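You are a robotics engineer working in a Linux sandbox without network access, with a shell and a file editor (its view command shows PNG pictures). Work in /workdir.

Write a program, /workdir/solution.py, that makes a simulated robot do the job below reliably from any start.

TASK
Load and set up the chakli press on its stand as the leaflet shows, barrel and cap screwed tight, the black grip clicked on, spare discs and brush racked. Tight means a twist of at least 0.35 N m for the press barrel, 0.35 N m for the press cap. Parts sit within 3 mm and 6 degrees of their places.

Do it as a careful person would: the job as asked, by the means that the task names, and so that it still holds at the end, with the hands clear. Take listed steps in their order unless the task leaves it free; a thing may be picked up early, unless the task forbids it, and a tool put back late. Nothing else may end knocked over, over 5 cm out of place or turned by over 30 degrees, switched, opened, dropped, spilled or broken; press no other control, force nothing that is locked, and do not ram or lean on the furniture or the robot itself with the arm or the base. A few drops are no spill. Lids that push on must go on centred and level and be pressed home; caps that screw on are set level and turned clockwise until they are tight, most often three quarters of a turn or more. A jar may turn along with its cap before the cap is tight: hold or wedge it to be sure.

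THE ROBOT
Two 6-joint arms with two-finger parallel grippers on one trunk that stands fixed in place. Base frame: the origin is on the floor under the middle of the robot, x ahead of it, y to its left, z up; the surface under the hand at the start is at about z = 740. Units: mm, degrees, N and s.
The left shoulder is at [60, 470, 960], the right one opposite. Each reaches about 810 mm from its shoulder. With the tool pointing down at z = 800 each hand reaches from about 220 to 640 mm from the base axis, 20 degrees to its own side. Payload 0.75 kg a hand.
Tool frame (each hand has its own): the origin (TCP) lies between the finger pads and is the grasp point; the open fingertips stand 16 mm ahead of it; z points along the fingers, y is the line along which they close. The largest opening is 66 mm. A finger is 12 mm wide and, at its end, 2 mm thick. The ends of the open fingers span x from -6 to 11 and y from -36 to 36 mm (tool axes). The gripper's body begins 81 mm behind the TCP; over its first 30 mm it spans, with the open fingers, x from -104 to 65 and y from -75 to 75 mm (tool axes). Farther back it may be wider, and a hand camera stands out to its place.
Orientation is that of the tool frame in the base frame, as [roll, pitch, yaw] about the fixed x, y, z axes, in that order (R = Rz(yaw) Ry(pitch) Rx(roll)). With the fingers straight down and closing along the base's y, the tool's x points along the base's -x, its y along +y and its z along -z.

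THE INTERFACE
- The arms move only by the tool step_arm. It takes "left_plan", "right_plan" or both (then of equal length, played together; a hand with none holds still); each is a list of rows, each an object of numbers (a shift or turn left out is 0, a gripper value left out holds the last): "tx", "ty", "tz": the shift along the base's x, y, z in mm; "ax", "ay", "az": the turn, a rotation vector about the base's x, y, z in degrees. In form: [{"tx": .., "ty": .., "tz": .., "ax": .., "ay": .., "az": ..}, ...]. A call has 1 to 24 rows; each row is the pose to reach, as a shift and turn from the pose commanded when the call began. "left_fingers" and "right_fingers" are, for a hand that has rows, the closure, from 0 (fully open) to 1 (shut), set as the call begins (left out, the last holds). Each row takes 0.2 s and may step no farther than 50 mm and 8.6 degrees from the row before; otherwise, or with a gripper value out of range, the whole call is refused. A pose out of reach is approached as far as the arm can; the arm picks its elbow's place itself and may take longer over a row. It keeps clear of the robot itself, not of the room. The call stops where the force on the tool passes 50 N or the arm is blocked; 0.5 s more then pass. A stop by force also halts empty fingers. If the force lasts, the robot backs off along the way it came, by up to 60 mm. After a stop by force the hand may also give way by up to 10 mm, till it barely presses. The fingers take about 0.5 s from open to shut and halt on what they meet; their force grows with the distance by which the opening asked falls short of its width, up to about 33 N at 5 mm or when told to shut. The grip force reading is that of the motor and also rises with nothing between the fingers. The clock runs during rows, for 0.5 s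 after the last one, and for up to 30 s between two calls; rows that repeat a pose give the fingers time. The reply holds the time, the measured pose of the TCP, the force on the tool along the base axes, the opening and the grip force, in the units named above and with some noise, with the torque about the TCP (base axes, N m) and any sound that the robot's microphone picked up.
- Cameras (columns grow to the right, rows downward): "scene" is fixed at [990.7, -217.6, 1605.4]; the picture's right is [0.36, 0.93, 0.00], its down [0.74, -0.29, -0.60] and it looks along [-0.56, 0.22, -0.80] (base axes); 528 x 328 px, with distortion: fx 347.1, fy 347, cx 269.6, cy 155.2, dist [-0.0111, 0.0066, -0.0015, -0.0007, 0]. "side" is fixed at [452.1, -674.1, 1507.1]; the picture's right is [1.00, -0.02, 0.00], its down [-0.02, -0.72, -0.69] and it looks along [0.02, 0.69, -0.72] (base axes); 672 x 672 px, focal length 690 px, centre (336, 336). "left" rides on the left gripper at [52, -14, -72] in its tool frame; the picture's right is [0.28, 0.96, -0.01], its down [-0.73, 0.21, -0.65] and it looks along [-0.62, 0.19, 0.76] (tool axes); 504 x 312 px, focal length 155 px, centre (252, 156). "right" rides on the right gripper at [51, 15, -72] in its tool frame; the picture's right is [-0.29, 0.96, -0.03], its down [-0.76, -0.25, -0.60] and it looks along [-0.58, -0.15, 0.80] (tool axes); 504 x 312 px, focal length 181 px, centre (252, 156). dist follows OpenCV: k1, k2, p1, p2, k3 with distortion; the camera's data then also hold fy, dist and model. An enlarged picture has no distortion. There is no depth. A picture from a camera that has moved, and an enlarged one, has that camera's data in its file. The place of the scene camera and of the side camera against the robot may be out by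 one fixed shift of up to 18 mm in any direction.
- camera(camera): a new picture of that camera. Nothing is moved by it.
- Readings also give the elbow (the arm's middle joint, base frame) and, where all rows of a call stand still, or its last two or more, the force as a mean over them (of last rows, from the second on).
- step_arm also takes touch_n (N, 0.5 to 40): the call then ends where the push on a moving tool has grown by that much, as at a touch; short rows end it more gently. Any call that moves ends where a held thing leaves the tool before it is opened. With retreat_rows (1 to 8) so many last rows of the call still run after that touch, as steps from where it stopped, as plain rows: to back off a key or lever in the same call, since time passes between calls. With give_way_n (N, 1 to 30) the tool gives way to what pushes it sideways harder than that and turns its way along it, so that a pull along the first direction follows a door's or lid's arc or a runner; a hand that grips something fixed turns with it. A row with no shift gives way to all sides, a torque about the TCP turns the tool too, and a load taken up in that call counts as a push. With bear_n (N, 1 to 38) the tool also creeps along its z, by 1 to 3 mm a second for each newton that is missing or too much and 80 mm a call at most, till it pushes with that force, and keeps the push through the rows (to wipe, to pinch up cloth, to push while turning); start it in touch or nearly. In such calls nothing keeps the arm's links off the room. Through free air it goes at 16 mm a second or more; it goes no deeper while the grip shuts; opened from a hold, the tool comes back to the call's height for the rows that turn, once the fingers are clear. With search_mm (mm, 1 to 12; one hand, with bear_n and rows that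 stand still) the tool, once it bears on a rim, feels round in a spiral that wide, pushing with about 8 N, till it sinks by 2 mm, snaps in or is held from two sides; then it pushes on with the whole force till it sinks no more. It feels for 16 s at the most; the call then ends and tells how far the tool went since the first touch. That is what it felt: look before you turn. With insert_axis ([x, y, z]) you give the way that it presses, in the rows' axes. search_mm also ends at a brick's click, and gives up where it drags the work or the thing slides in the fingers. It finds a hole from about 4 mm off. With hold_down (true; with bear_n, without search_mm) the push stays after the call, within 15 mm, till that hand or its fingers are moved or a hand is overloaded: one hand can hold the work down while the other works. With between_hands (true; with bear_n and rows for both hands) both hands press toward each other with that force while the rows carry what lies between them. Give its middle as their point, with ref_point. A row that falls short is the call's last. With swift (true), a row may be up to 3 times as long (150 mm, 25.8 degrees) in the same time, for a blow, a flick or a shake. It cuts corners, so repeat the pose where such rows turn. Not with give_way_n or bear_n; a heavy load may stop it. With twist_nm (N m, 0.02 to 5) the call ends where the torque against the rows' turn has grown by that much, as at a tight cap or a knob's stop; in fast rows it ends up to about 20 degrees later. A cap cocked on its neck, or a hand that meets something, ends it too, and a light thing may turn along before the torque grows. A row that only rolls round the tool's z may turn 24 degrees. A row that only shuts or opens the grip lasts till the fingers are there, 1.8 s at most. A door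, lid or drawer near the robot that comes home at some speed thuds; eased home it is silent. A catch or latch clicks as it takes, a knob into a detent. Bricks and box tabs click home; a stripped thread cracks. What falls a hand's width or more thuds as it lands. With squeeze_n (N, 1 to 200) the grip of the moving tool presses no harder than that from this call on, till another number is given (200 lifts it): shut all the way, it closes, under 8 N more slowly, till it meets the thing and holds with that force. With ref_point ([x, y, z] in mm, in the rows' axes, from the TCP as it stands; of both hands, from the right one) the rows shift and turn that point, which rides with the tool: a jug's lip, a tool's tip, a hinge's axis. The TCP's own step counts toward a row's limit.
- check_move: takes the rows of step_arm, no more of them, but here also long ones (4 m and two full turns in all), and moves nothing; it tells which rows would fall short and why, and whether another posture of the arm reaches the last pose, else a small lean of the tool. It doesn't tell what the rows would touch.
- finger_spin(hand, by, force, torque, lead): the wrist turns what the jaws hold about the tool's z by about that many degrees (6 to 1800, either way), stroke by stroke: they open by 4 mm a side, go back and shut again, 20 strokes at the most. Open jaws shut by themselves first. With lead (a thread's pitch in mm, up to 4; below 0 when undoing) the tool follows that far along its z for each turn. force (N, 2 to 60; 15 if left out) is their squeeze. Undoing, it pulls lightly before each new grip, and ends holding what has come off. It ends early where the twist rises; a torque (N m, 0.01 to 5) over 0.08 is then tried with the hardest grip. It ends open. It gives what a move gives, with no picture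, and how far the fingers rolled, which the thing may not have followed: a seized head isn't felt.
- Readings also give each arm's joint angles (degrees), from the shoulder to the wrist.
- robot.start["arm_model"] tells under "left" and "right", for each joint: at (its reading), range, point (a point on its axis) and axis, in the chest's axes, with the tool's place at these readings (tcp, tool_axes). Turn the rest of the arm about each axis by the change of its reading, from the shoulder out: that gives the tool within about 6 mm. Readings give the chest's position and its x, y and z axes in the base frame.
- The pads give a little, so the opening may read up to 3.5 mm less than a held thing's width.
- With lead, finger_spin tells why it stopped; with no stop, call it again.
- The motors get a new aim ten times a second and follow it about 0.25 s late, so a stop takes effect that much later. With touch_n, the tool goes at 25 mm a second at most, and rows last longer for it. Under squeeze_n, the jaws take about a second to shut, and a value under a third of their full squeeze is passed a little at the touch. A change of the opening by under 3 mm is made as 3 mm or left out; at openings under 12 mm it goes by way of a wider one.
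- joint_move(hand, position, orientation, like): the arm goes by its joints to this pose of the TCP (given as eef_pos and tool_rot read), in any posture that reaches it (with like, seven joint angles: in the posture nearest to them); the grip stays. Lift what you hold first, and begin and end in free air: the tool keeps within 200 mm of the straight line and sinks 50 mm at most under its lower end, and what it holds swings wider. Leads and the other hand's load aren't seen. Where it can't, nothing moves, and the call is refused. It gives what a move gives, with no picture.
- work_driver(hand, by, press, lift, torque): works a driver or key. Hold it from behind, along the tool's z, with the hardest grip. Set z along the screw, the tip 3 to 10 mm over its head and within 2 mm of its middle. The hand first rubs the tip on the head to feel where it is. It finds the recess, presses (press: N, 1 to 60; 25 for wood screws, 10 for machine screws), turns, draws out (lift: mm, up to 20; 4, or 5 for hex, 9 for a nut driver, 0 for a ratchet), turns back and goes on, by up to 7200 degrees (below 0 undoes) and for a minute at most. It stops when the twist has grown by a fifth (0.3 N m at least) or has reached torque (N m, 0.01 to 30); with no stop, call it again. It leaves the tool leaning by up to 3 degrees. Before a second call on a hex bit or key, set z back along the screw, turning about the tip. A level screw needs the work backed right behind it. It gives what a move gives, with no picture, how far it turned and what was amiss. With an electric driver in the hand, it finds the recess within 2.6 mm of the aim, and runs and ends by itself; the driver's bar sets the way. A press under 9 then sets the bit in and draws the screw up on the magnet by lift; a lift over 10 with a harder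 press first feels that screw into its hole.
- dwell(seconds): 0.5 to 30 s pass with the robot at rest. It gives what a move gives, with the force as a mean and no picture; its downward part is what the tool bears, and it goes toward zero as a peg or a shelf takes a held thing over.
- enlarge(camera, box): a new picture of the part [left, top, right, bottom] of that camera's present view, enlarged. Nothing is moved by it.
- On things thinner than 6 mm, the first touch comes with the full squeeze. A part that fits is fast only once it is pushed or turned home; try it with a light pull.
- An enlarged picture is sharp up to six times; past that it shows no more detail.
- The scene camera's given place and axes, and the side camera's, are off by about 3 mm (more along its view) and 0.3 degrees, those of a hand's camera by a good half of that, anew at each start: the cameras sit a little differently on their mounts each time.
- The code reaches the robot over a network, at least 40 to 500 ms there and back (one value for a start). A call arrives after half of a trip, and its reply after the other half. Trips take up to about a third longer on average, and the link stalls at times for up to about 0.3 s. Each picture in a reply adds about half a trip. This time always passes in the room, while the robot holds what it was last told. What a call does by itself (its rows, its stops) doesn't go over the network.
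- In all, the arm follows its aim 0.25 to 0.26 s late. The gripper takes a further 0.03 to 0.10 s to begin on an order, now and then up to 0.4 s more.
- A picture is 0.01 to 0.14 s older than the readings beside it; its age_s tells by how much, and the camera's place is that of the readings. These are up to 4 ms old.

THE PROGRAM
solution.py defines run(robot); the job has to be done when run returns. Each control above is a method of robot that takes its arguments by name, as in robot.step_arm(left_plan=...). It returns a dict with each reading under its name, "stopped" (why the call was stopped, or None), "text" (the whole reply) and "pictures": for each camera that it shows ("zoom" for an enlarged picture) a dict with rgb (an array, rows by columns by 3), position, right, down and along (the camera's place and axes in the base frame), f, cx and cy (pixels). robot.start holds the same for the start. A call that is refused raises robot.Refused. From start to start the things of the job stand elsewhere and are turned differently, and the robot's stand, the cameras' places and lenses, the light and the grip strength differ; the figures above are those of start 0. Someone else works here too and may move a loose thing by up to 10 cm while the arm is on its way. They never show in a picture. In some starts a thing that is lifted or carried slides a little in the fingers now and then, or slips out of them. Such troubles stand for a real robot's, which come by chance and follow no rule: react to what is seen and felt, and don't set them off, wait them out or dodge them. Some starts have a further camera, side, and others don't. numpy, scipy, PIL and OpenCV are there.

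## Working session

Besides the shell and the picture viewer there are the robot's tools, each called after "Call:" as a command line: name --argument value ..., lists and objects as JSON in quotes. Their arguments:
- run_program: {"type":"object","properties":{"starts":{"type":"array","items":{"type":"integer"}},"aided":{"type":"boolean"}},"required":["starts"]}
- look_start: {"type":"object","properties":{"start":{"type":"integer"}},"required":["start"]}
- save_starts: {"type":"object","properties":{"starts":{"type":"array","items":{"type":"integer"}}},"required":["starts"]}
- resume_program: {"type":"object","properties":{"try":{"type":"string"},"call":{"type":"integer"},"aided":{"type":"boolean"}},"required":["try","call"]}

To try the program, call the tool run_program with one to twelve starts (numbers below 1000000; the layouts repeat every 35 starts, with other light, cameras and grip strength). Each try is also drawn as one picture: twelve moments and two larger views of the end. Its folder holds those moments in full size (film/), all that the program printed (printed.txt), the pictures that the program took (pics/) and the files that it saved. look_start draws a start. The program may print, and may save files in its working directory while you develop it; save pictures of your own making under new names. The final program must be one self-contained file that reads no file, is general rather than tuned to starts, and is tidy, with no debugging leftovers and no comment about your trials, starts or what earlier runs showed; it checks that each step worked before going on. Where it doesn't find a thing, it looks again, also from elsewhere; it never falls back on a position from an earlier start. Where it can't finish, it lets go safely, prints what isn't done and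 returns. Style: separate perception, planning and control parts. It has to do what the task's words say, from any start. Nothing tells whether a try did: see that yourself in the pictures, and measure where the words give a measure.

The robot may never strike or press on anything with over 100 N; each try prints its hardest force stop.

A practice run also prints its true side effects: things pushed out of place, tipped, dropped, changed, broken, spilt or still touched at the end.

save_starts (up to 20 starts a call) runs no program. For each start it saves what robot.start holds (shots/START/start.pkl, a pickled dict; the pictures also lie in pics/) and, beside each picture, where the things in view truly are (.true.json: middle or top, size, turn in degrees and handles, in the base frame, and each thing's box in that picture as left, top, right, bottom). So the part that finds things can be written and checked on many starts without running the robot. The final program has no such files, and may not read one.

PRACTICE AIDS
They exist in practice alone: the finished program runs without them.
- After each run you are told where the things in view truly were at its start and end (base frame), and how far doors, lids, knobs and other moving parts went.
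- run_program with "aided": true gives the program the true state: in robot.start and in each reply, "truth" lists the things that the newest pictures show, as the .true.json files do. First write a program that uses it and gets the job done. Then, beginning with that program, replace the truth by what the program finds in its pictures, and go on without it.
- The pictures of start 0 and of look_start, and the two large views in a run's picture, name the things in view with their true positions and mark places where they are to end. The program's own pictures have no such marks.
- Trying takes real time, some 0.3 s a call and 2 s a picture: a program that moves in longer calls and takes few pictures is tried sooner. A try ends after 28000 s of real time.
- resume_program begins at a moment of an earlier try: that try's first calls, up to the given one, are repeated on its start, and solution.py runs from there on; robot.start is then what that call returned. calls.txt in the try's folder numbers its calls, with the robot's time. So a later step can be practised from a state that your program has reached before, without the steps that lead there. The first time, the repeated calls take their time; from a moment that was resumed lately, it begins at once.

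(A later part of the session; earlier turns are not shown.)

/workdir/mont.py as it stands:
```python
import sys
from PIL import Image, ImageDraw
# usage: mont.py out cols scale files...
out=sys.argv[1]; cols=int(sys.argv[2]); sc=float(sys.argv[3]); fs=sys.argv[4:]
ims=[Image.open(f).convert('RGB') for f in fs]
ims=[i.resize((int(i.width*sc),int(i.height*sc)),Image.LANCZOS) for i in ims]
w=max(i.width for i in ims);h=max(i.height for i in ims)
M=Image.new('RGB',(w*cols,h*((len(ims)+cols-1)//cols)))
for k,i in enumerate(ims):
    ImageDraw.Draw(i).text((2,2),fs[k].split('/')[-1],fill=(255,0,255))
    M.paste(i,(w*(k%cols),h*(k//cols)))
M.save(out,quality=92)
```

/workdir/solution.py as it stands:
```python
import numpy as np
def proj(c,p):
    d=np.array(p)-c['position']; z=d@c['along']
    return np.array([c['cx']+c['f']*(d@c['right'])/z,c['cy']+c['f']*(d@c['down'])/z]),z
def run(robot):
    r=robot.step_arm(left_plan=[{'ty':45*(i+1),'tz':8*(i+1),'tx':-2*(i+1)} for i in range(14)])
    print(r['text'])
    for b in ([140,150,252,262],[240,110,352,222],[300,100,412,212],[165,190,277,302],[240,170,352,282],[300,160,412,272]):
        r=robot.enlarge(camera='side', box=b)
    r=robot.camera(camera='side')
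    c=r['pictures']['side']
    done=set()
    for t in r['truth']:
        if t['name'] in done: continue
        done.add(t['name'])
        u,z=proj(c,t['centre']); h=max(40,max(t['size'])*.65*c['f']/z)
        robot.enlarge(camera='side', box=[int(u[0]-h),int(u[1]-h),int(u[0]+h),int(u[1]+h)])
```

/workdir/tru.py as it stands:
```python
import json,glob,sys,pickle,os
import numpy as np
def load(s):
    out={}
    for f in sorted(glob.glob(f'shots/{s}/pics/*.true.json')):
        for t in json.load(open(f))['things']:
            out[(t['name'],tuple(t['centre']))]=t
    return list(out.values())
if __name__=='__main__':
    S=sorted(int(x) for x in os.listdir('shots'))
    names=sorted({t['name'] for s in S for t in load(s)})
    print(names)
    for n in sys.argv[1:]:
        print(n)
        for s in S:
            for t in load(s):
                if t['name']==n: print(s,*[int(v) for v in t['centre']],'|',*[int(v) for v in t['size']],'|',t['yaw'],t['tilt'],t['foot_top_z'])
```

View /workdir/v/b.jpg

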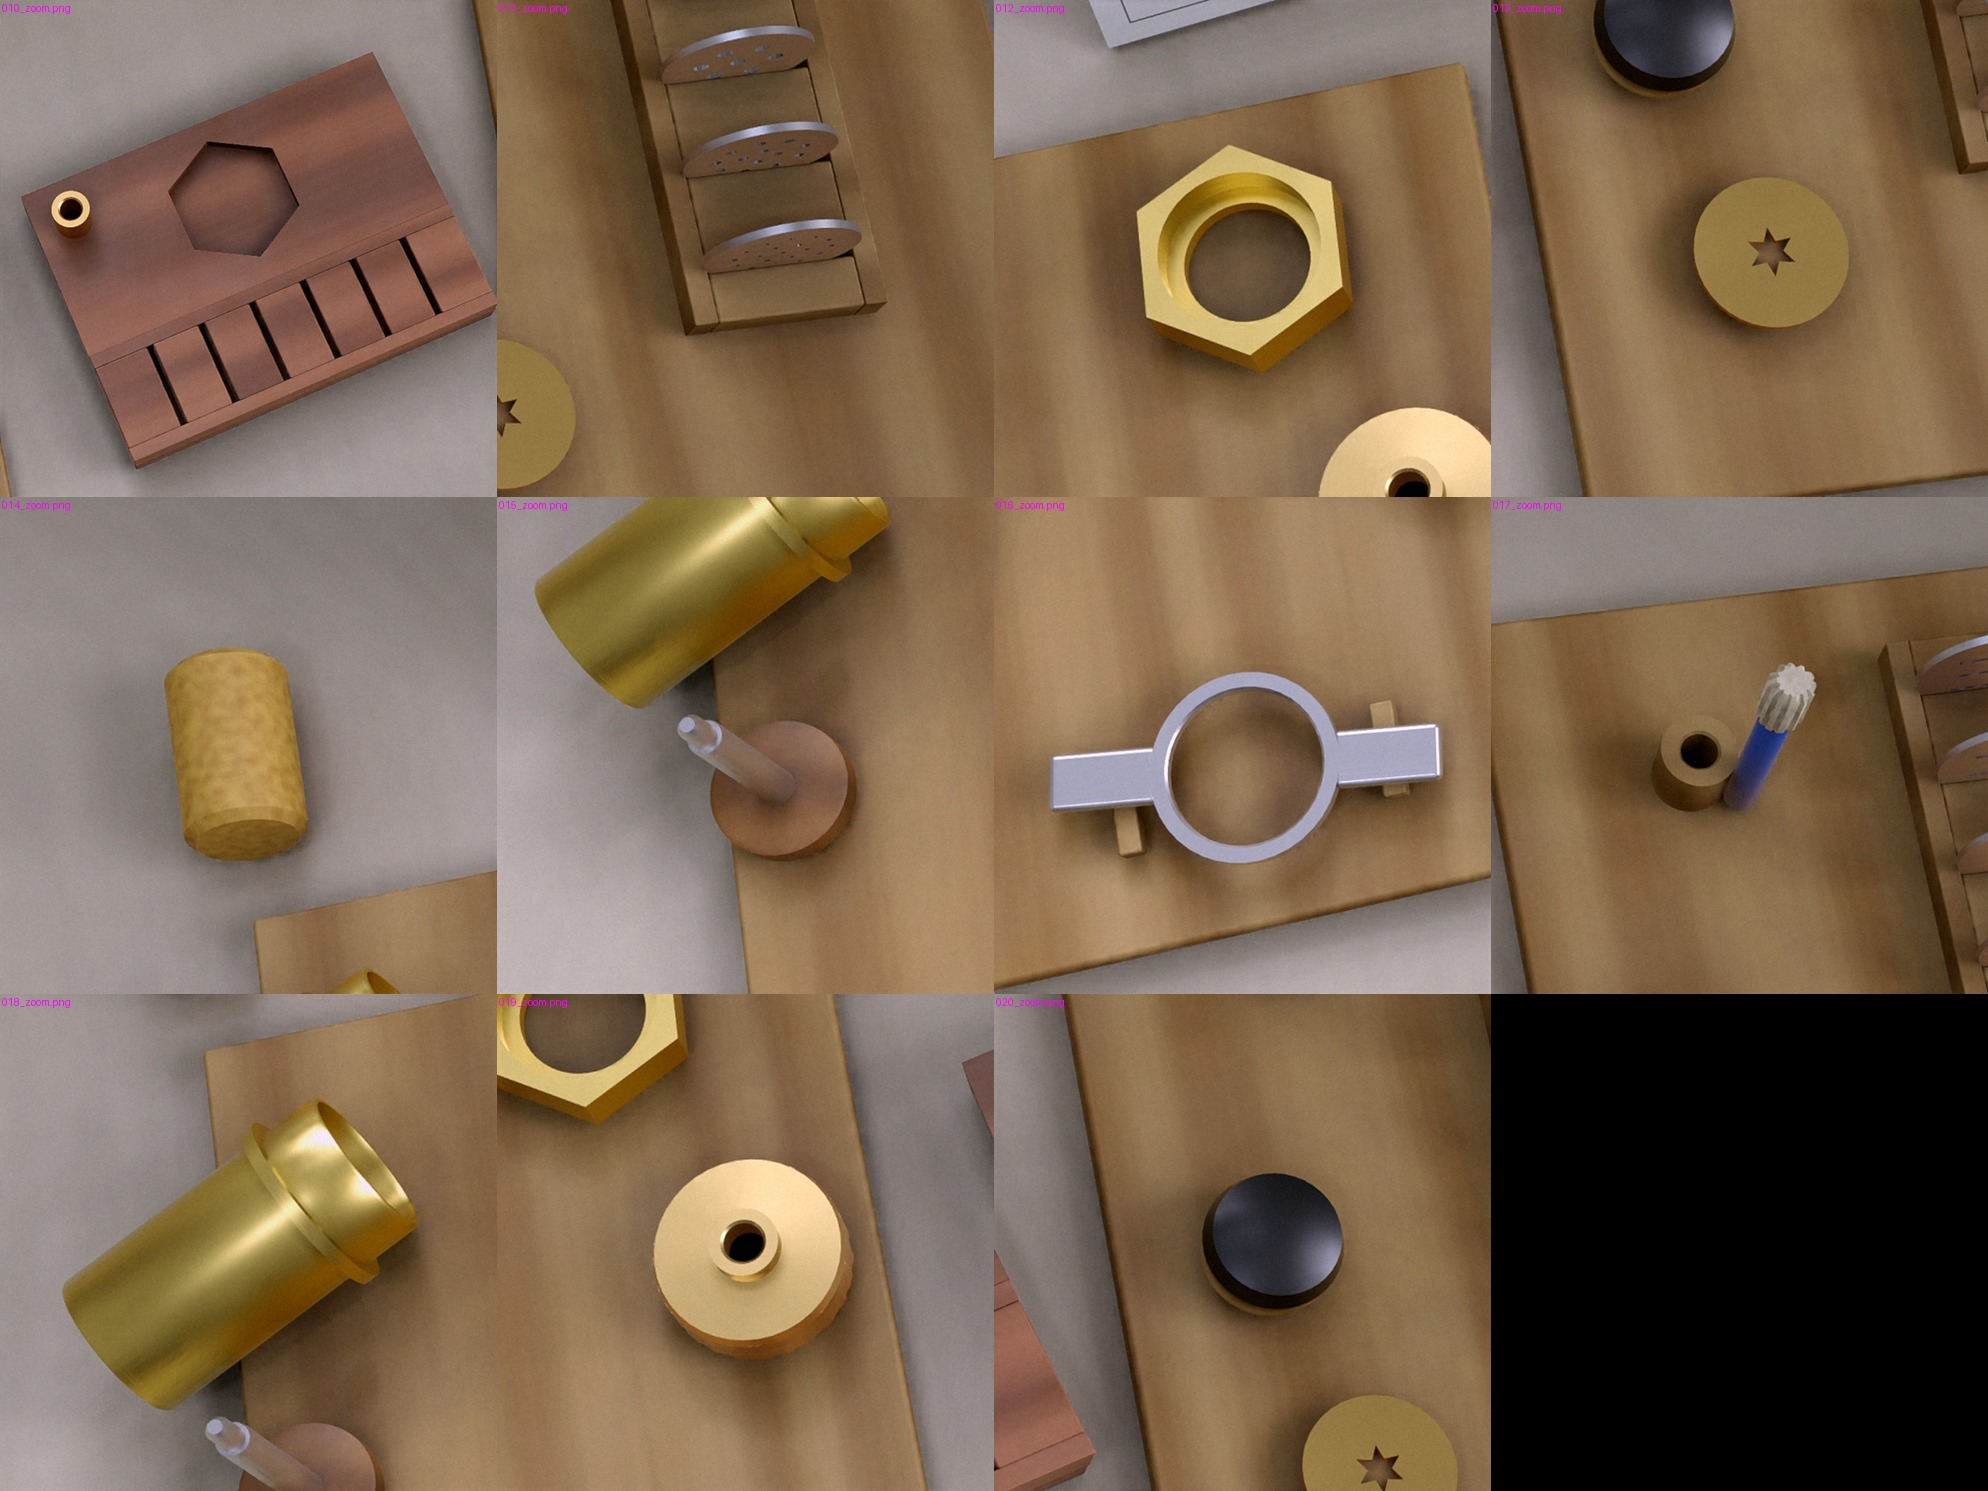

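```bash
cd /workdir; python3 tru.py 'blue disc brush' 'black palm grip' 'brass star disc' | awk '$1!=35 && $1!=36 && $1!=37 && $1!=38' | sed 's/\.0//g'; python3 -c "
from tru import *
for s in range(35):
    if s==16: continue
    D=[t for t in load(s) if t['name']=='steel press disc']
    print(s,' '.join('%d,%d,%d/%d/%d'%(*t['centre'],t['yaw'],t['tilt']) for t in D))
"
```

```text
['black palm grip', 'blue disc brush', 'brass star disc', 'dough roll', 'press barrel', 'press cap', 'press plunger', 'press stand', 'six sided press ring', 'steel press disc', 'steel wing grip']
blue disc brush
0 615 -284 795 | 14 14 86 | 88 0 [752, 838]
1 500 -255 801 | 15 15 88 | -51 0 [757, 845]
2 543 -181 803 | 14 14 84 | 61 0 [761, 845]
3 505 -258 792 | 14 14 86 | -127 0 [749, 834]
4 551 -249 802 | 13 13 82 | -115 0 [761, 843]
5 537 -125 801 | 14 14 86 | -136 0 [758, 844]
6 564 -247 802 | 14 14 86 | 120 0 [759, 845]
7 531 -296 799 | 13 13 81 | -143 0 [758, 839]
8 588 -190 793 | 15 15 88 | 14 0 [749, 837]
9 584 -225 792 | 14 14 86 | -136 0 [749, 835]
10 451 -151 795 | 13 13 82 | -165 0 [755, 836]
11 486 -320 803 | 14 14 83 | 172 0 [761, 844]
12 473 -211 795 | 13 13 82 | 55 0 [754, 836]
13 446 -344 785 | 14 14 82 | -29 0 [744, 826]
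14 493 -200 802 | 14 14 83 | -6 0 [760, 844]
15 570 -284 788 | 15 15 88 | -69 0 [744, 833]
17 541 -243 798 | 14 14 84 | -96 0 [755, 840]
18 588 -175 803 | 15 15 88 | -15 0 [759, 847]
19 526 -202 803 | 15 15 88 | -155 0 [759, 847]
20 504 -204 794 | 14 14 88 | 95 0 [750, 838]
21 540 -91 800 | 13 13 82 | 133 0 [759, 840]
22 570 -243 786 | 13 13 80 | -149 0 [746, 826]
23 576 -337 802 | 14 14 87 | 104 0 [758, 845]
24 518 -248 793 | 13 13 80 | 165 0 [753, 833]
25 582 -362 788 | 14 14 87 | -90 0 [745, 831]
26 516 -179 790 | 14 14 87 | 100 0 [746, 833]
27 517 -251 788 | 13 13 80 | 15 0 [748, 828]
28 497 -294 797 | 13 13 82 | -108 0 [756, 838]
29 516 -256 796 | 13 13 80 | 31 0 [756, 836]
30 508 -132 792 | 13 13 79 | -66 0 [753, 832]
31 493 -285 795 | 15 15 88 | -134 0 [751, 839]
32 478 -214 794 | 15 15 90 | 144 0 [749, 839]
33 494 -176 793 | 14 14 86 | -129 0 [750, 836]
34 510 -228 804 | 14 14 88 | 33 0 [760, 848]
black palm grip
0 547 -250 766 | 42 42 27 | 60 0 [752, 779]
1 398 -222 771 | 44 44 28 | -18 0 [757, 785]
2 347 -54 763 | 41 41 27 | -108 0 [749, 776]
3 415 -241 762 | 42 42 27 | -173 0 [749, 776]
4 457 -215 774 | 40 40 26 | -139 0 [761, 787]
5 456 -94 772 | 42 42 27 | -76 0 [758, 785]
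6 459 -225 772 | 42 42 27 | -83 0 [759, 786]
7 443 -314 771 | 40 40 26 | -97 0 [758, 784]
8 493 -195 763 | 44 44 28 | -41 0 [749, 777]
9 487 -214 762 | 43 43 27 | -66 0 [749, 776]
10 399 -163 768 | 40 40 26 | -1 0 [755, 781]
11 396 -284 775 | 41 41 26 | -105 0 [761, 788]
12 408 -184 767 | 40 40 26 | 133 0 [754, 780]
13 374 -340 757 | 41 41 26 | -88 0 [744, 770]
14 377 17 762 | 41 41 27 | 67 0 [749, 775]
15 471 -303 758 | 44 44 28 | 108 0 [744, 772]
17 453 -210 769 | 42 42 27 | 25 0 [756, 782]
18 514 -144 773 | 44 44 28 | 108 0 [759, 787]
19 423 -228 773 | 44 44 28 | 33 0 [759, 787]
20 434 -205 764 | 43 43 28 | -24 0 [750, 778]
21 448 -135 772 | 40 40 26 | -59 0 [759, 785]
22 465 -271 758 | 40 40 26 | -55 0 [746, 771]
23 495 -316 772 | 43 43 28 | -18 0 [758, 786]
24 436 -239 766 | 40 40 25 | 78 0 [753, 779]
25 392 -148 746 | 43 43 27 | 146 0 [732, 760]
26 450 -183 760 | 43 43 28 | 151 0 [746, 774]
27 456 -217 760 | 39 39 25 | 165 0 [748, 773]
28 447 -294 769 | 40 40 26 | -95 0 [756, 782]
29 407 -259 768 | 40 40 26 | 47 0 [756, 781]
30 444 -118 765 | 39 39 25 | 116 0 [753, 778]
31 424 -269 765 | 44 44 28 | -144 0 [751, 779]
32 412 -214 763 | 44 44 29 | -67 0 [749, 777]
33 415 -193 764 | 42 42 27 | -125 0 [750, 777]
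34 418 -122 762 | 43 43 28 | -177 0 [748, 776]
brass star disc
0 442 -271 762 | 45 45 2 | 55 0 [761, 764]
1 324 -244 768 | 47 47 2 | 89 0 [766, 769]
2 390 -221 771 | 44 44 2 | 82 0 [770, 772]
3 351 -212 759 | 45 45 2 | -109 0 [758, 760]
4 385 -220 771 | 43 43 2 | -110 0 [770, 772]
5 378 -132 768 | 45 45 2 | -75 0 [767, 770]
6 385 -252 769 | 45 45 2 | 84 0 [768, 770]
7 368 -339 768 | 43 43 2 | -84 0 [767, 769]
8 437 -213 759 | 47 47 2 | 95 0 [758, 761]
9 403 -248 759 | 46 46 2 | -74 0 [758, 760]
10 303 -171 764 | 43 43 2 | 78 0 [763, 766]
11 317 -290 771 | 44 44 2 | -80 0 [770, 773]
12 331 -221 764 | 43 43 2 | -70 0 [763, 765]
13 297 -347 754 | 43 43 2 | 119 0 [753, 755]
14 332 -185 770 | 44 44 2 | 91 0 [769, 771]
15 394 -311 755 | 47 47 2 | 107 0 [754, 756]
17 381 -225 766 | 45 45 2 | 116 0 [764, 767]
18 411 -152 770 | 47 47 2 | 123 0 [768, 771]
19 345 -231 770 | 47 47 2 | -100 0 [768, 771]
20 342 -179 761 | 46 46 2 | -112 0 [760, 762]
21 370 -139 768 | 43 43 2 | -100 0 [767, 770]
22 395 -265 755 | 43 43 2 | 118 0 [754, 756]
23 405 -290 769 | 46 46 2 | -103 0 [767, 770]
24 378 -224 763 | 42 42 2 | 73 0 [762, 764]
25 414 -305 755 | 46 46 2 | 67 0 [754, 756]
26 356 -164 757 | 46 46 2 | 87 0 [755, 758]
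27 358 -224 757 | 42 42 2 | -76 0 [756, 758]
28 352 -293 766 | 43 43 2 | 70 0 [765, 767]
29 352 -247 765 | 43 43 2 | -95 0 [764, 766]
30 355 -145 762 | 42 42 2 | -87 0 [761, 763]
31 312 -281 761 | 47 47 2 | -87 0 [760, 763]
32 301 -221 759 | 48 48 3 | -90 0 [758, 761]
33 333 -175 760 | 45 45 2 | -81 0 [759, 762]
34 350 -244 771 | 47 47 2 | -82 0 [770, 772]
0 485,-364,775/92/90 515,-362,775/92/90 545,-361,775/92/90 576,-360,775/92/90 606,-359,775/92/90 636,-357,775/92/90
1 354,-343,780/87/90 385,-344,780/87/90 416,-346,780/87/90 448,-348,780/87/90 479,-350,780/87/90 510,-352,780/87/90
2 439,-303,783/97/90 469,-300,783/97/90 498,-296,783/97/90 527,-293,783/97/90 557,-289,783/97/90 586,-286,783/97/90
3 371,-306,771/78/90 401,-312,771/78/90 430,-319,771/78/90 460,-325,771/78/90 489,-331,771/78/90 519,-338,771/78/90
4 422,-311,783/87/90 451,-312,783/87/90 480,-313,783/87/90 508,-315,783/87/90 537,-316,783/87/90 566,-317,783/87/90
5 429,-222,781/98/90 459,-218,781/98/90 489,-214,781/98/90 519,-210,781/98/90 549,-206,781/98/90 579,-202,781/98/90
6 429,-342,781/91/90 459,-342,781/91/90 489,-342,781/91/90 520,-341,781/91/90 550,-341,781/91/90 580,-341,781/91/90
7 415,-423,779/98/90 443,-419,779/98/90 472,-416,779/98/90 500,-412,779/98/90 529,-408,779/98/90 557,-404,779/98/90
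8 486,-306,772/97/90 517,-302,772/97/90 548,-299,772/97/90 579,-295,772/97/90 610,-291,772/97/90 640,-288,772/97/90
9 436,-322,771/83/90 492,-323,771/102/90 522,-316,771/102/90 552,-310,771/102/90 582,-303,771/102/90 612,-297,771/102/90
10 350,-258,776/94/90 378,-256,776/94/90 407,-254,776/94/90 436,-252,776/94/90 465,-250,776/94/90 494,-249,776/94/90
11 350,-385,783/88/90 379,-385,783/88/90 408,-386,783/88/90 437,-387,783/88/90 466,-388,783/88/90 496,-389,783/88/90
12 375,-305,775/98/90 404,-301,775/98/90 432,-298,775/98/90 461,-294,775/98/90 490,-290,775/98/90 518,-286,775/98/90
13 320,-444,766/86/90 368,-440,766/92/90 397,-439,766/92/90 426,-439,766/92/90 455,-438,766/92/90 484,-437,766/92/90
14 374,-279,782/90/90 403,-279,782/90/90 433,-279,782/90/90 462,-279,782/90/90 491,-279,782/90/90 521,-278,782/90/90
15 427,-414,767/97/90 476,-394,768/98/90 506,-390,768/98/90 537,-386,768/98/90 568,-381,768/98/90 618,-360,767/103/90
17 412,-315,778/87/90 442,-317,778/87/90 472,-318,778/87/90 502,-320,778/87/90 531,-321,778/87/90 561,-322,778/87/90
18 455,-244,782/90/90 486,-244,782/90/90 517,-245,782/90/90 548,-245,782/90/90 579,-245,782/90/90 610,-245,782/90/90
19 400,-317,782/98/90 431,-313,782/98/90 462,-309,782/98/90 493,-304,782/98/90 524,-300,782/98/90 555,-296,782/98/90
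20 373,-282,773/84/90 404,-285,773/84/90 435,-288,773/84/90 466,-292,773/84/90 496,-295,773/84/90 527,-298,773/84/90
21 398,-228,780/87/90 455,-215,780/99/90 484,-210,780/99/90 512,-206,780/99/90 541,-201,780/99/90 589,-180,780/103/90
22 417,-340,767/95/90 465,-350,767/94/90 493,-348,767/94/90 522,-346,767/94/90 550,-344,767/94/90 597,-333,767/96/90
23 432,-389,781/79/90 462,-395,781/79/90 492,-400,781/79/90 522,-406,781/79/90 552,-412,781/79/90 582,-417,781/79/90
24 402,-321,774/82/90 430,-325,774/82/90 458,-329,774/82/90 486,-333,774/82/90 514,-337,774/82/90 542,-341,774/82/90
25 436,-409,767/81/90 466,-414,767/81/90 496,-419,767/81/90 526,-424,767/81/90 556,-429,767/81/90 586,-434,767/81/90
26 389,-266,769/83/90 419,-270,769/83/90 449,-274,769/83/90 480,-277,769/83/90 510,-281,769/83/90 541,-284,769/83/90
27 393,-313,769/86/90 422,-315,769/86/90 450,-317,769/86/90 478,-318,769/86/90 506,-320,769/86/90 534,-322,769/86/90
28 373,-373,778/89/90 423,-384,778/92/90 452,-383,778/92/90 481,-382,778/92/90 510,-381,778/92/90 539,-380,778/92/90
29 368,-339,777/79/90 395,-345,777/78/90 423,-351,777/78/90 451,-357,777/78/90 479,-363,777/78/90 507,-368,777/78/90
30 389,-230,773/86/90 417,-232,773/86/90 445,-234,773/86/90 473,-236,773/86/90 500,-238,773/86/90 528,-240,773/86/90
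31 348,-374,774/87/90 379,-375,774/87/90 410,-377,774/87/90 442,-378,774/87/90 473,-380,774/88/90 504,-382,774/87/90
32 319,-315,772/79/90 373,-326,772/87/90 405,-327,772/87/90 437,-329,772/87/90 468,-330,772/87/90 500,-332,772/87/90
33 384,-268,773/95/90 414,-265,773/95/90 444,-262,773/95/90 474,-260,773/95/90 504,-257,773/95/90 534,-254,773/95/90
34 393,-342,784/93/90 424,-340,784/93/90 455,-338,784/93/90 486,-336,784/93/90 517,-335,784/93/90 548,-333,784/93/90
```

View /workdir/v/side0.jpg

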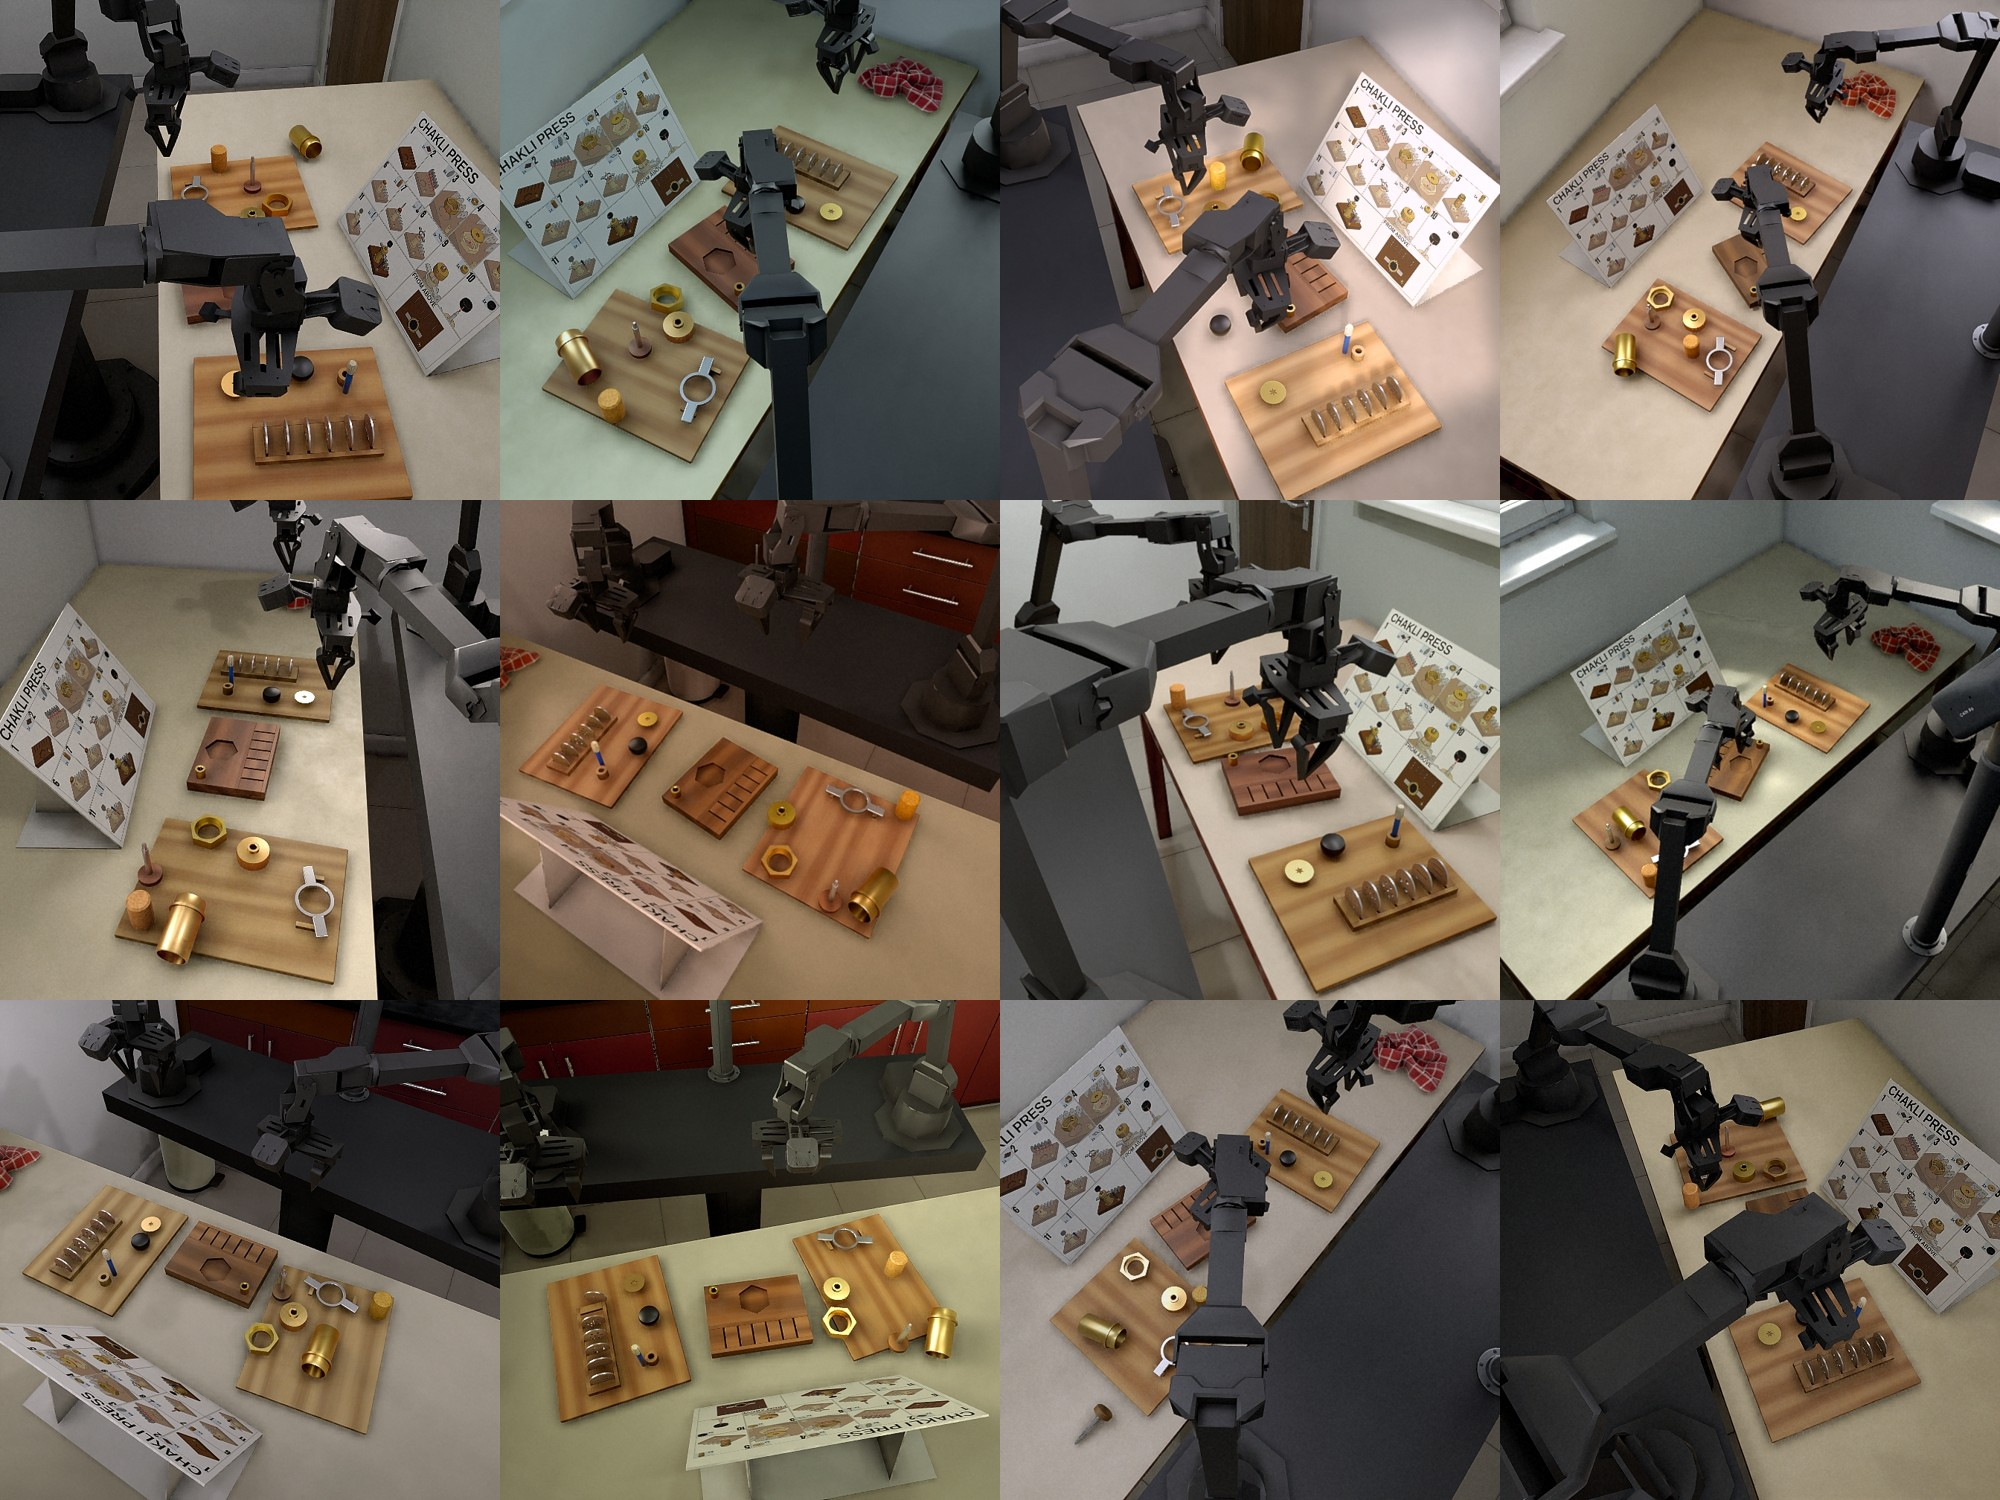

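View /workdir/v/side2.jpg

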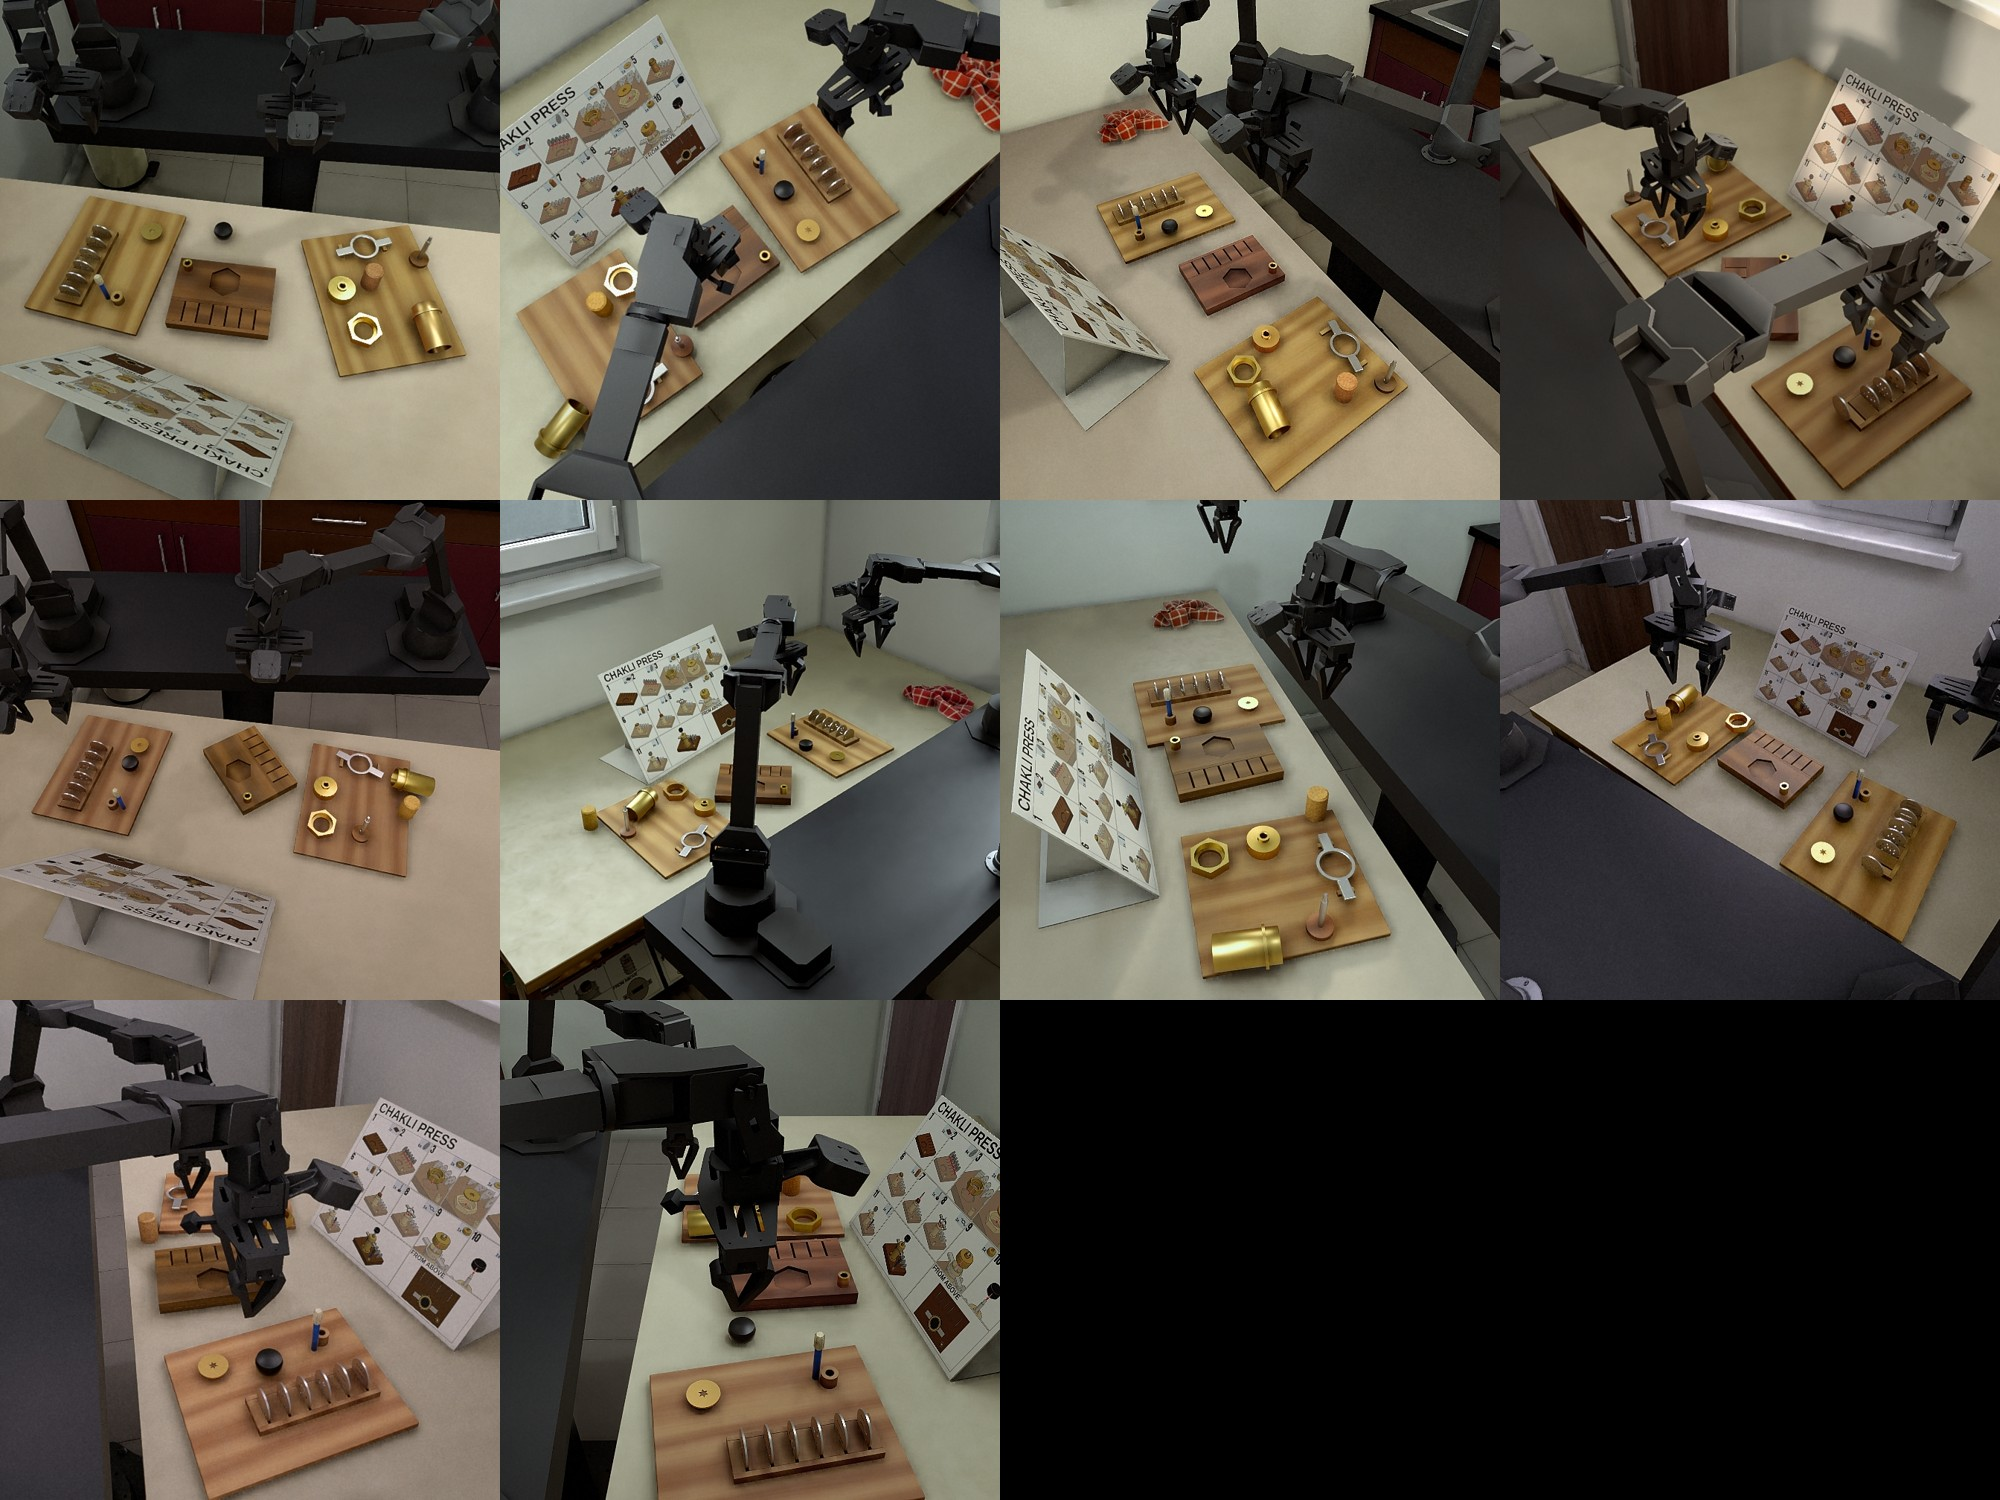

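```bash
cd /workdir; mkdir -p src exp
cat > exp/base.py <<'E'
import numpy as np, pickle, time
from scipy.spatial.transform import Rotation as Rot
def rv(v): return Rot.from_rotvec(np.asarray(v,float),degrees=True).as_matrix()
def vr(R): return Rot.from_matrix(R).as_rotvec(degrees=True)
DOWN=np.diag([-1.,1,-1])
SH={'left':np.array([60,470,960.]),'right':np.array([60,-470,960.])}
def ori(yaw,lean=0): return rv([0,0,yaw])@rv([0,-lean,0])@DOWN
def proj(c,p):
    d=np.array(p)-c['position']; z=d@c['along']
    return np.array([c['cx']+c['f']*(d@c['right'])/z,c['cy']+c['f']*(d@c['down'])/z]),z
class B:
    def __init__(s,robot):
        s.robot=robot; s.r=robot.start; s.log=[('start',{},robot.start)]
        s.cmd={h:s.pose(h) for h in SH}
    def pose(s,h): return np.array(s.r[h+'_eef_pos']),Rot.from_euler('xyz',s.r[h+'_tool_rot'],degrees=True).as_matrix()
    def call(s,n,**k):
        t=time.time(); r=getattr(s.robot,n)(**k); r['real']=time.time()-t
        if 'left_eef_pos' in r: s.r=r
        r['cmd']=dict(s.cmd)
        s.log.append((n,k,r)); return r
    def go(s,h,p,R,step=30,rel=False,hold=0,**k):
        p0,R0=s.pose(h) if rel else s.cmd[h]
        d=np.array(p)-p0; w=vr(R@R0.T); n=int(max(np.linalg.norm(d)/step,np.linalg.norm(w)/8))+1
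        m=(n+19)//20; n=(n+m-1)//m
        for j in range(m):
            rows=[dict(zip(['tx','ty','tz','ax','ay','az'],map(float,np.r_[d,w]*(i+1)/n/m))) for i in range(n)]
            s.cmd[h]=(s.cmd[h][0]+d/m,rv(w/m)@s.cmd[h][1])
            r=s.call('step_arm',**{h+'_plan':rows+rows[-1:]*hold},**k)
            if r['stopped']: print('STOP',r['stopped'])
        return r
    def save(s,n='log.pkl'): pickle.dump(s.log,open(n,'wb'))
E
cat > exp/e1.py <<'E'
import os
def run(robot):
    print(os.getcwd(),os.listdir('.'),os.cpu_count())
    b=B(robot); T={t['name']:t for t in robot.start['truth']}
    c=np.array(T['press stand']['centre'])
    b.go('left',[200,650,1100],ori(40))
    b.go('right',[200,-650,1100],ori(-40))
    for cam in ('scene','side'):
        p=b.call('camera',camera=cam)['pictures'][cam]
        u,z=proj(p,c); h=135*p['f']/z
        b.call('enlarge',camera=cam,box=[int(u[0]-h),int(u[1]-h),int(u[0]+h),int(u[1]+h)])
    for h,sg in (('right',1),('left',-1)):
        a=sg*50
        for dx,dy,dz,yaw,lean in [(0,0,150,a,0),(0,0,100,a,0),(0,0,60,a,0),(0,0,60,a+60,0),(0,0,60,a+120,0),(0,0,60,a,0),(0,0,60,a-60,0),(0,0,60,a-120,0),(0,0,60,a,0),(0,0,60,a,25),(-40,-40*sg,70,a,45),(-40,-40*sg,70,a+40,25),(-40,-40*sg,70,a-40,25),(-70,-70*sg,100,a,0),(-100,0,100,a,0),(0,-100*sg,100,a,0)]:
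            p=c+[dx,dy,dz]
            r=b.go(h,p,ori(yaw,lean),hold=2)
            pp,RR=b.pose(h)
            print(h,(pp-p).round(1),vr(RR@ori(yaw,lean).T).round(1),r[h+'_ft_force'],r[h+'_ft_torque'],round(r['real'],1))
            r=b.call('enlarge',camera=h,box=[96,0,408,312])
        b.call('camera',camera=h)
        b.call('enlarge',camera=h,box=[0,0,504,312])
        b.go(h,p+[0,0,150],ori(a))
        b.go(h,[200,-650*sg,1100],ori(-40*sg))
    print(r['text'],r['real'],r['pictures']['zoom']['rgb'].shape)
    yaw=T['press stand']['yaw']
    hexc=c+rv([0,0,yaw])@[0,-30,0]
    h='right'
    b.go(h,hexc+[0,0,100],ori(50),right_fingers=0.7)
    b.go(h,hexc+[0,0,30],ori(50))
    b.call('camera',camera=h)
    r=b.go(h,hexc+[0,0,0],ori(50),touch_n=4); print(r['text'])
    b.call('camera',camera=h)
    p,R=b.pose(h)
    for i in range(3):
        p=p+[20,-25,0]
        r=b.go(h,p,R,rel=True,step=5); print(r['right_eef_pos'],r['right_ft_force'])
    b.call('camera',camera=h)
    b.go(h,p+[0,0,100],R,rel=True)
    b.save()
E
cat exp/base.py exp/e1.py > solution.py
```

```text
(no output)
```

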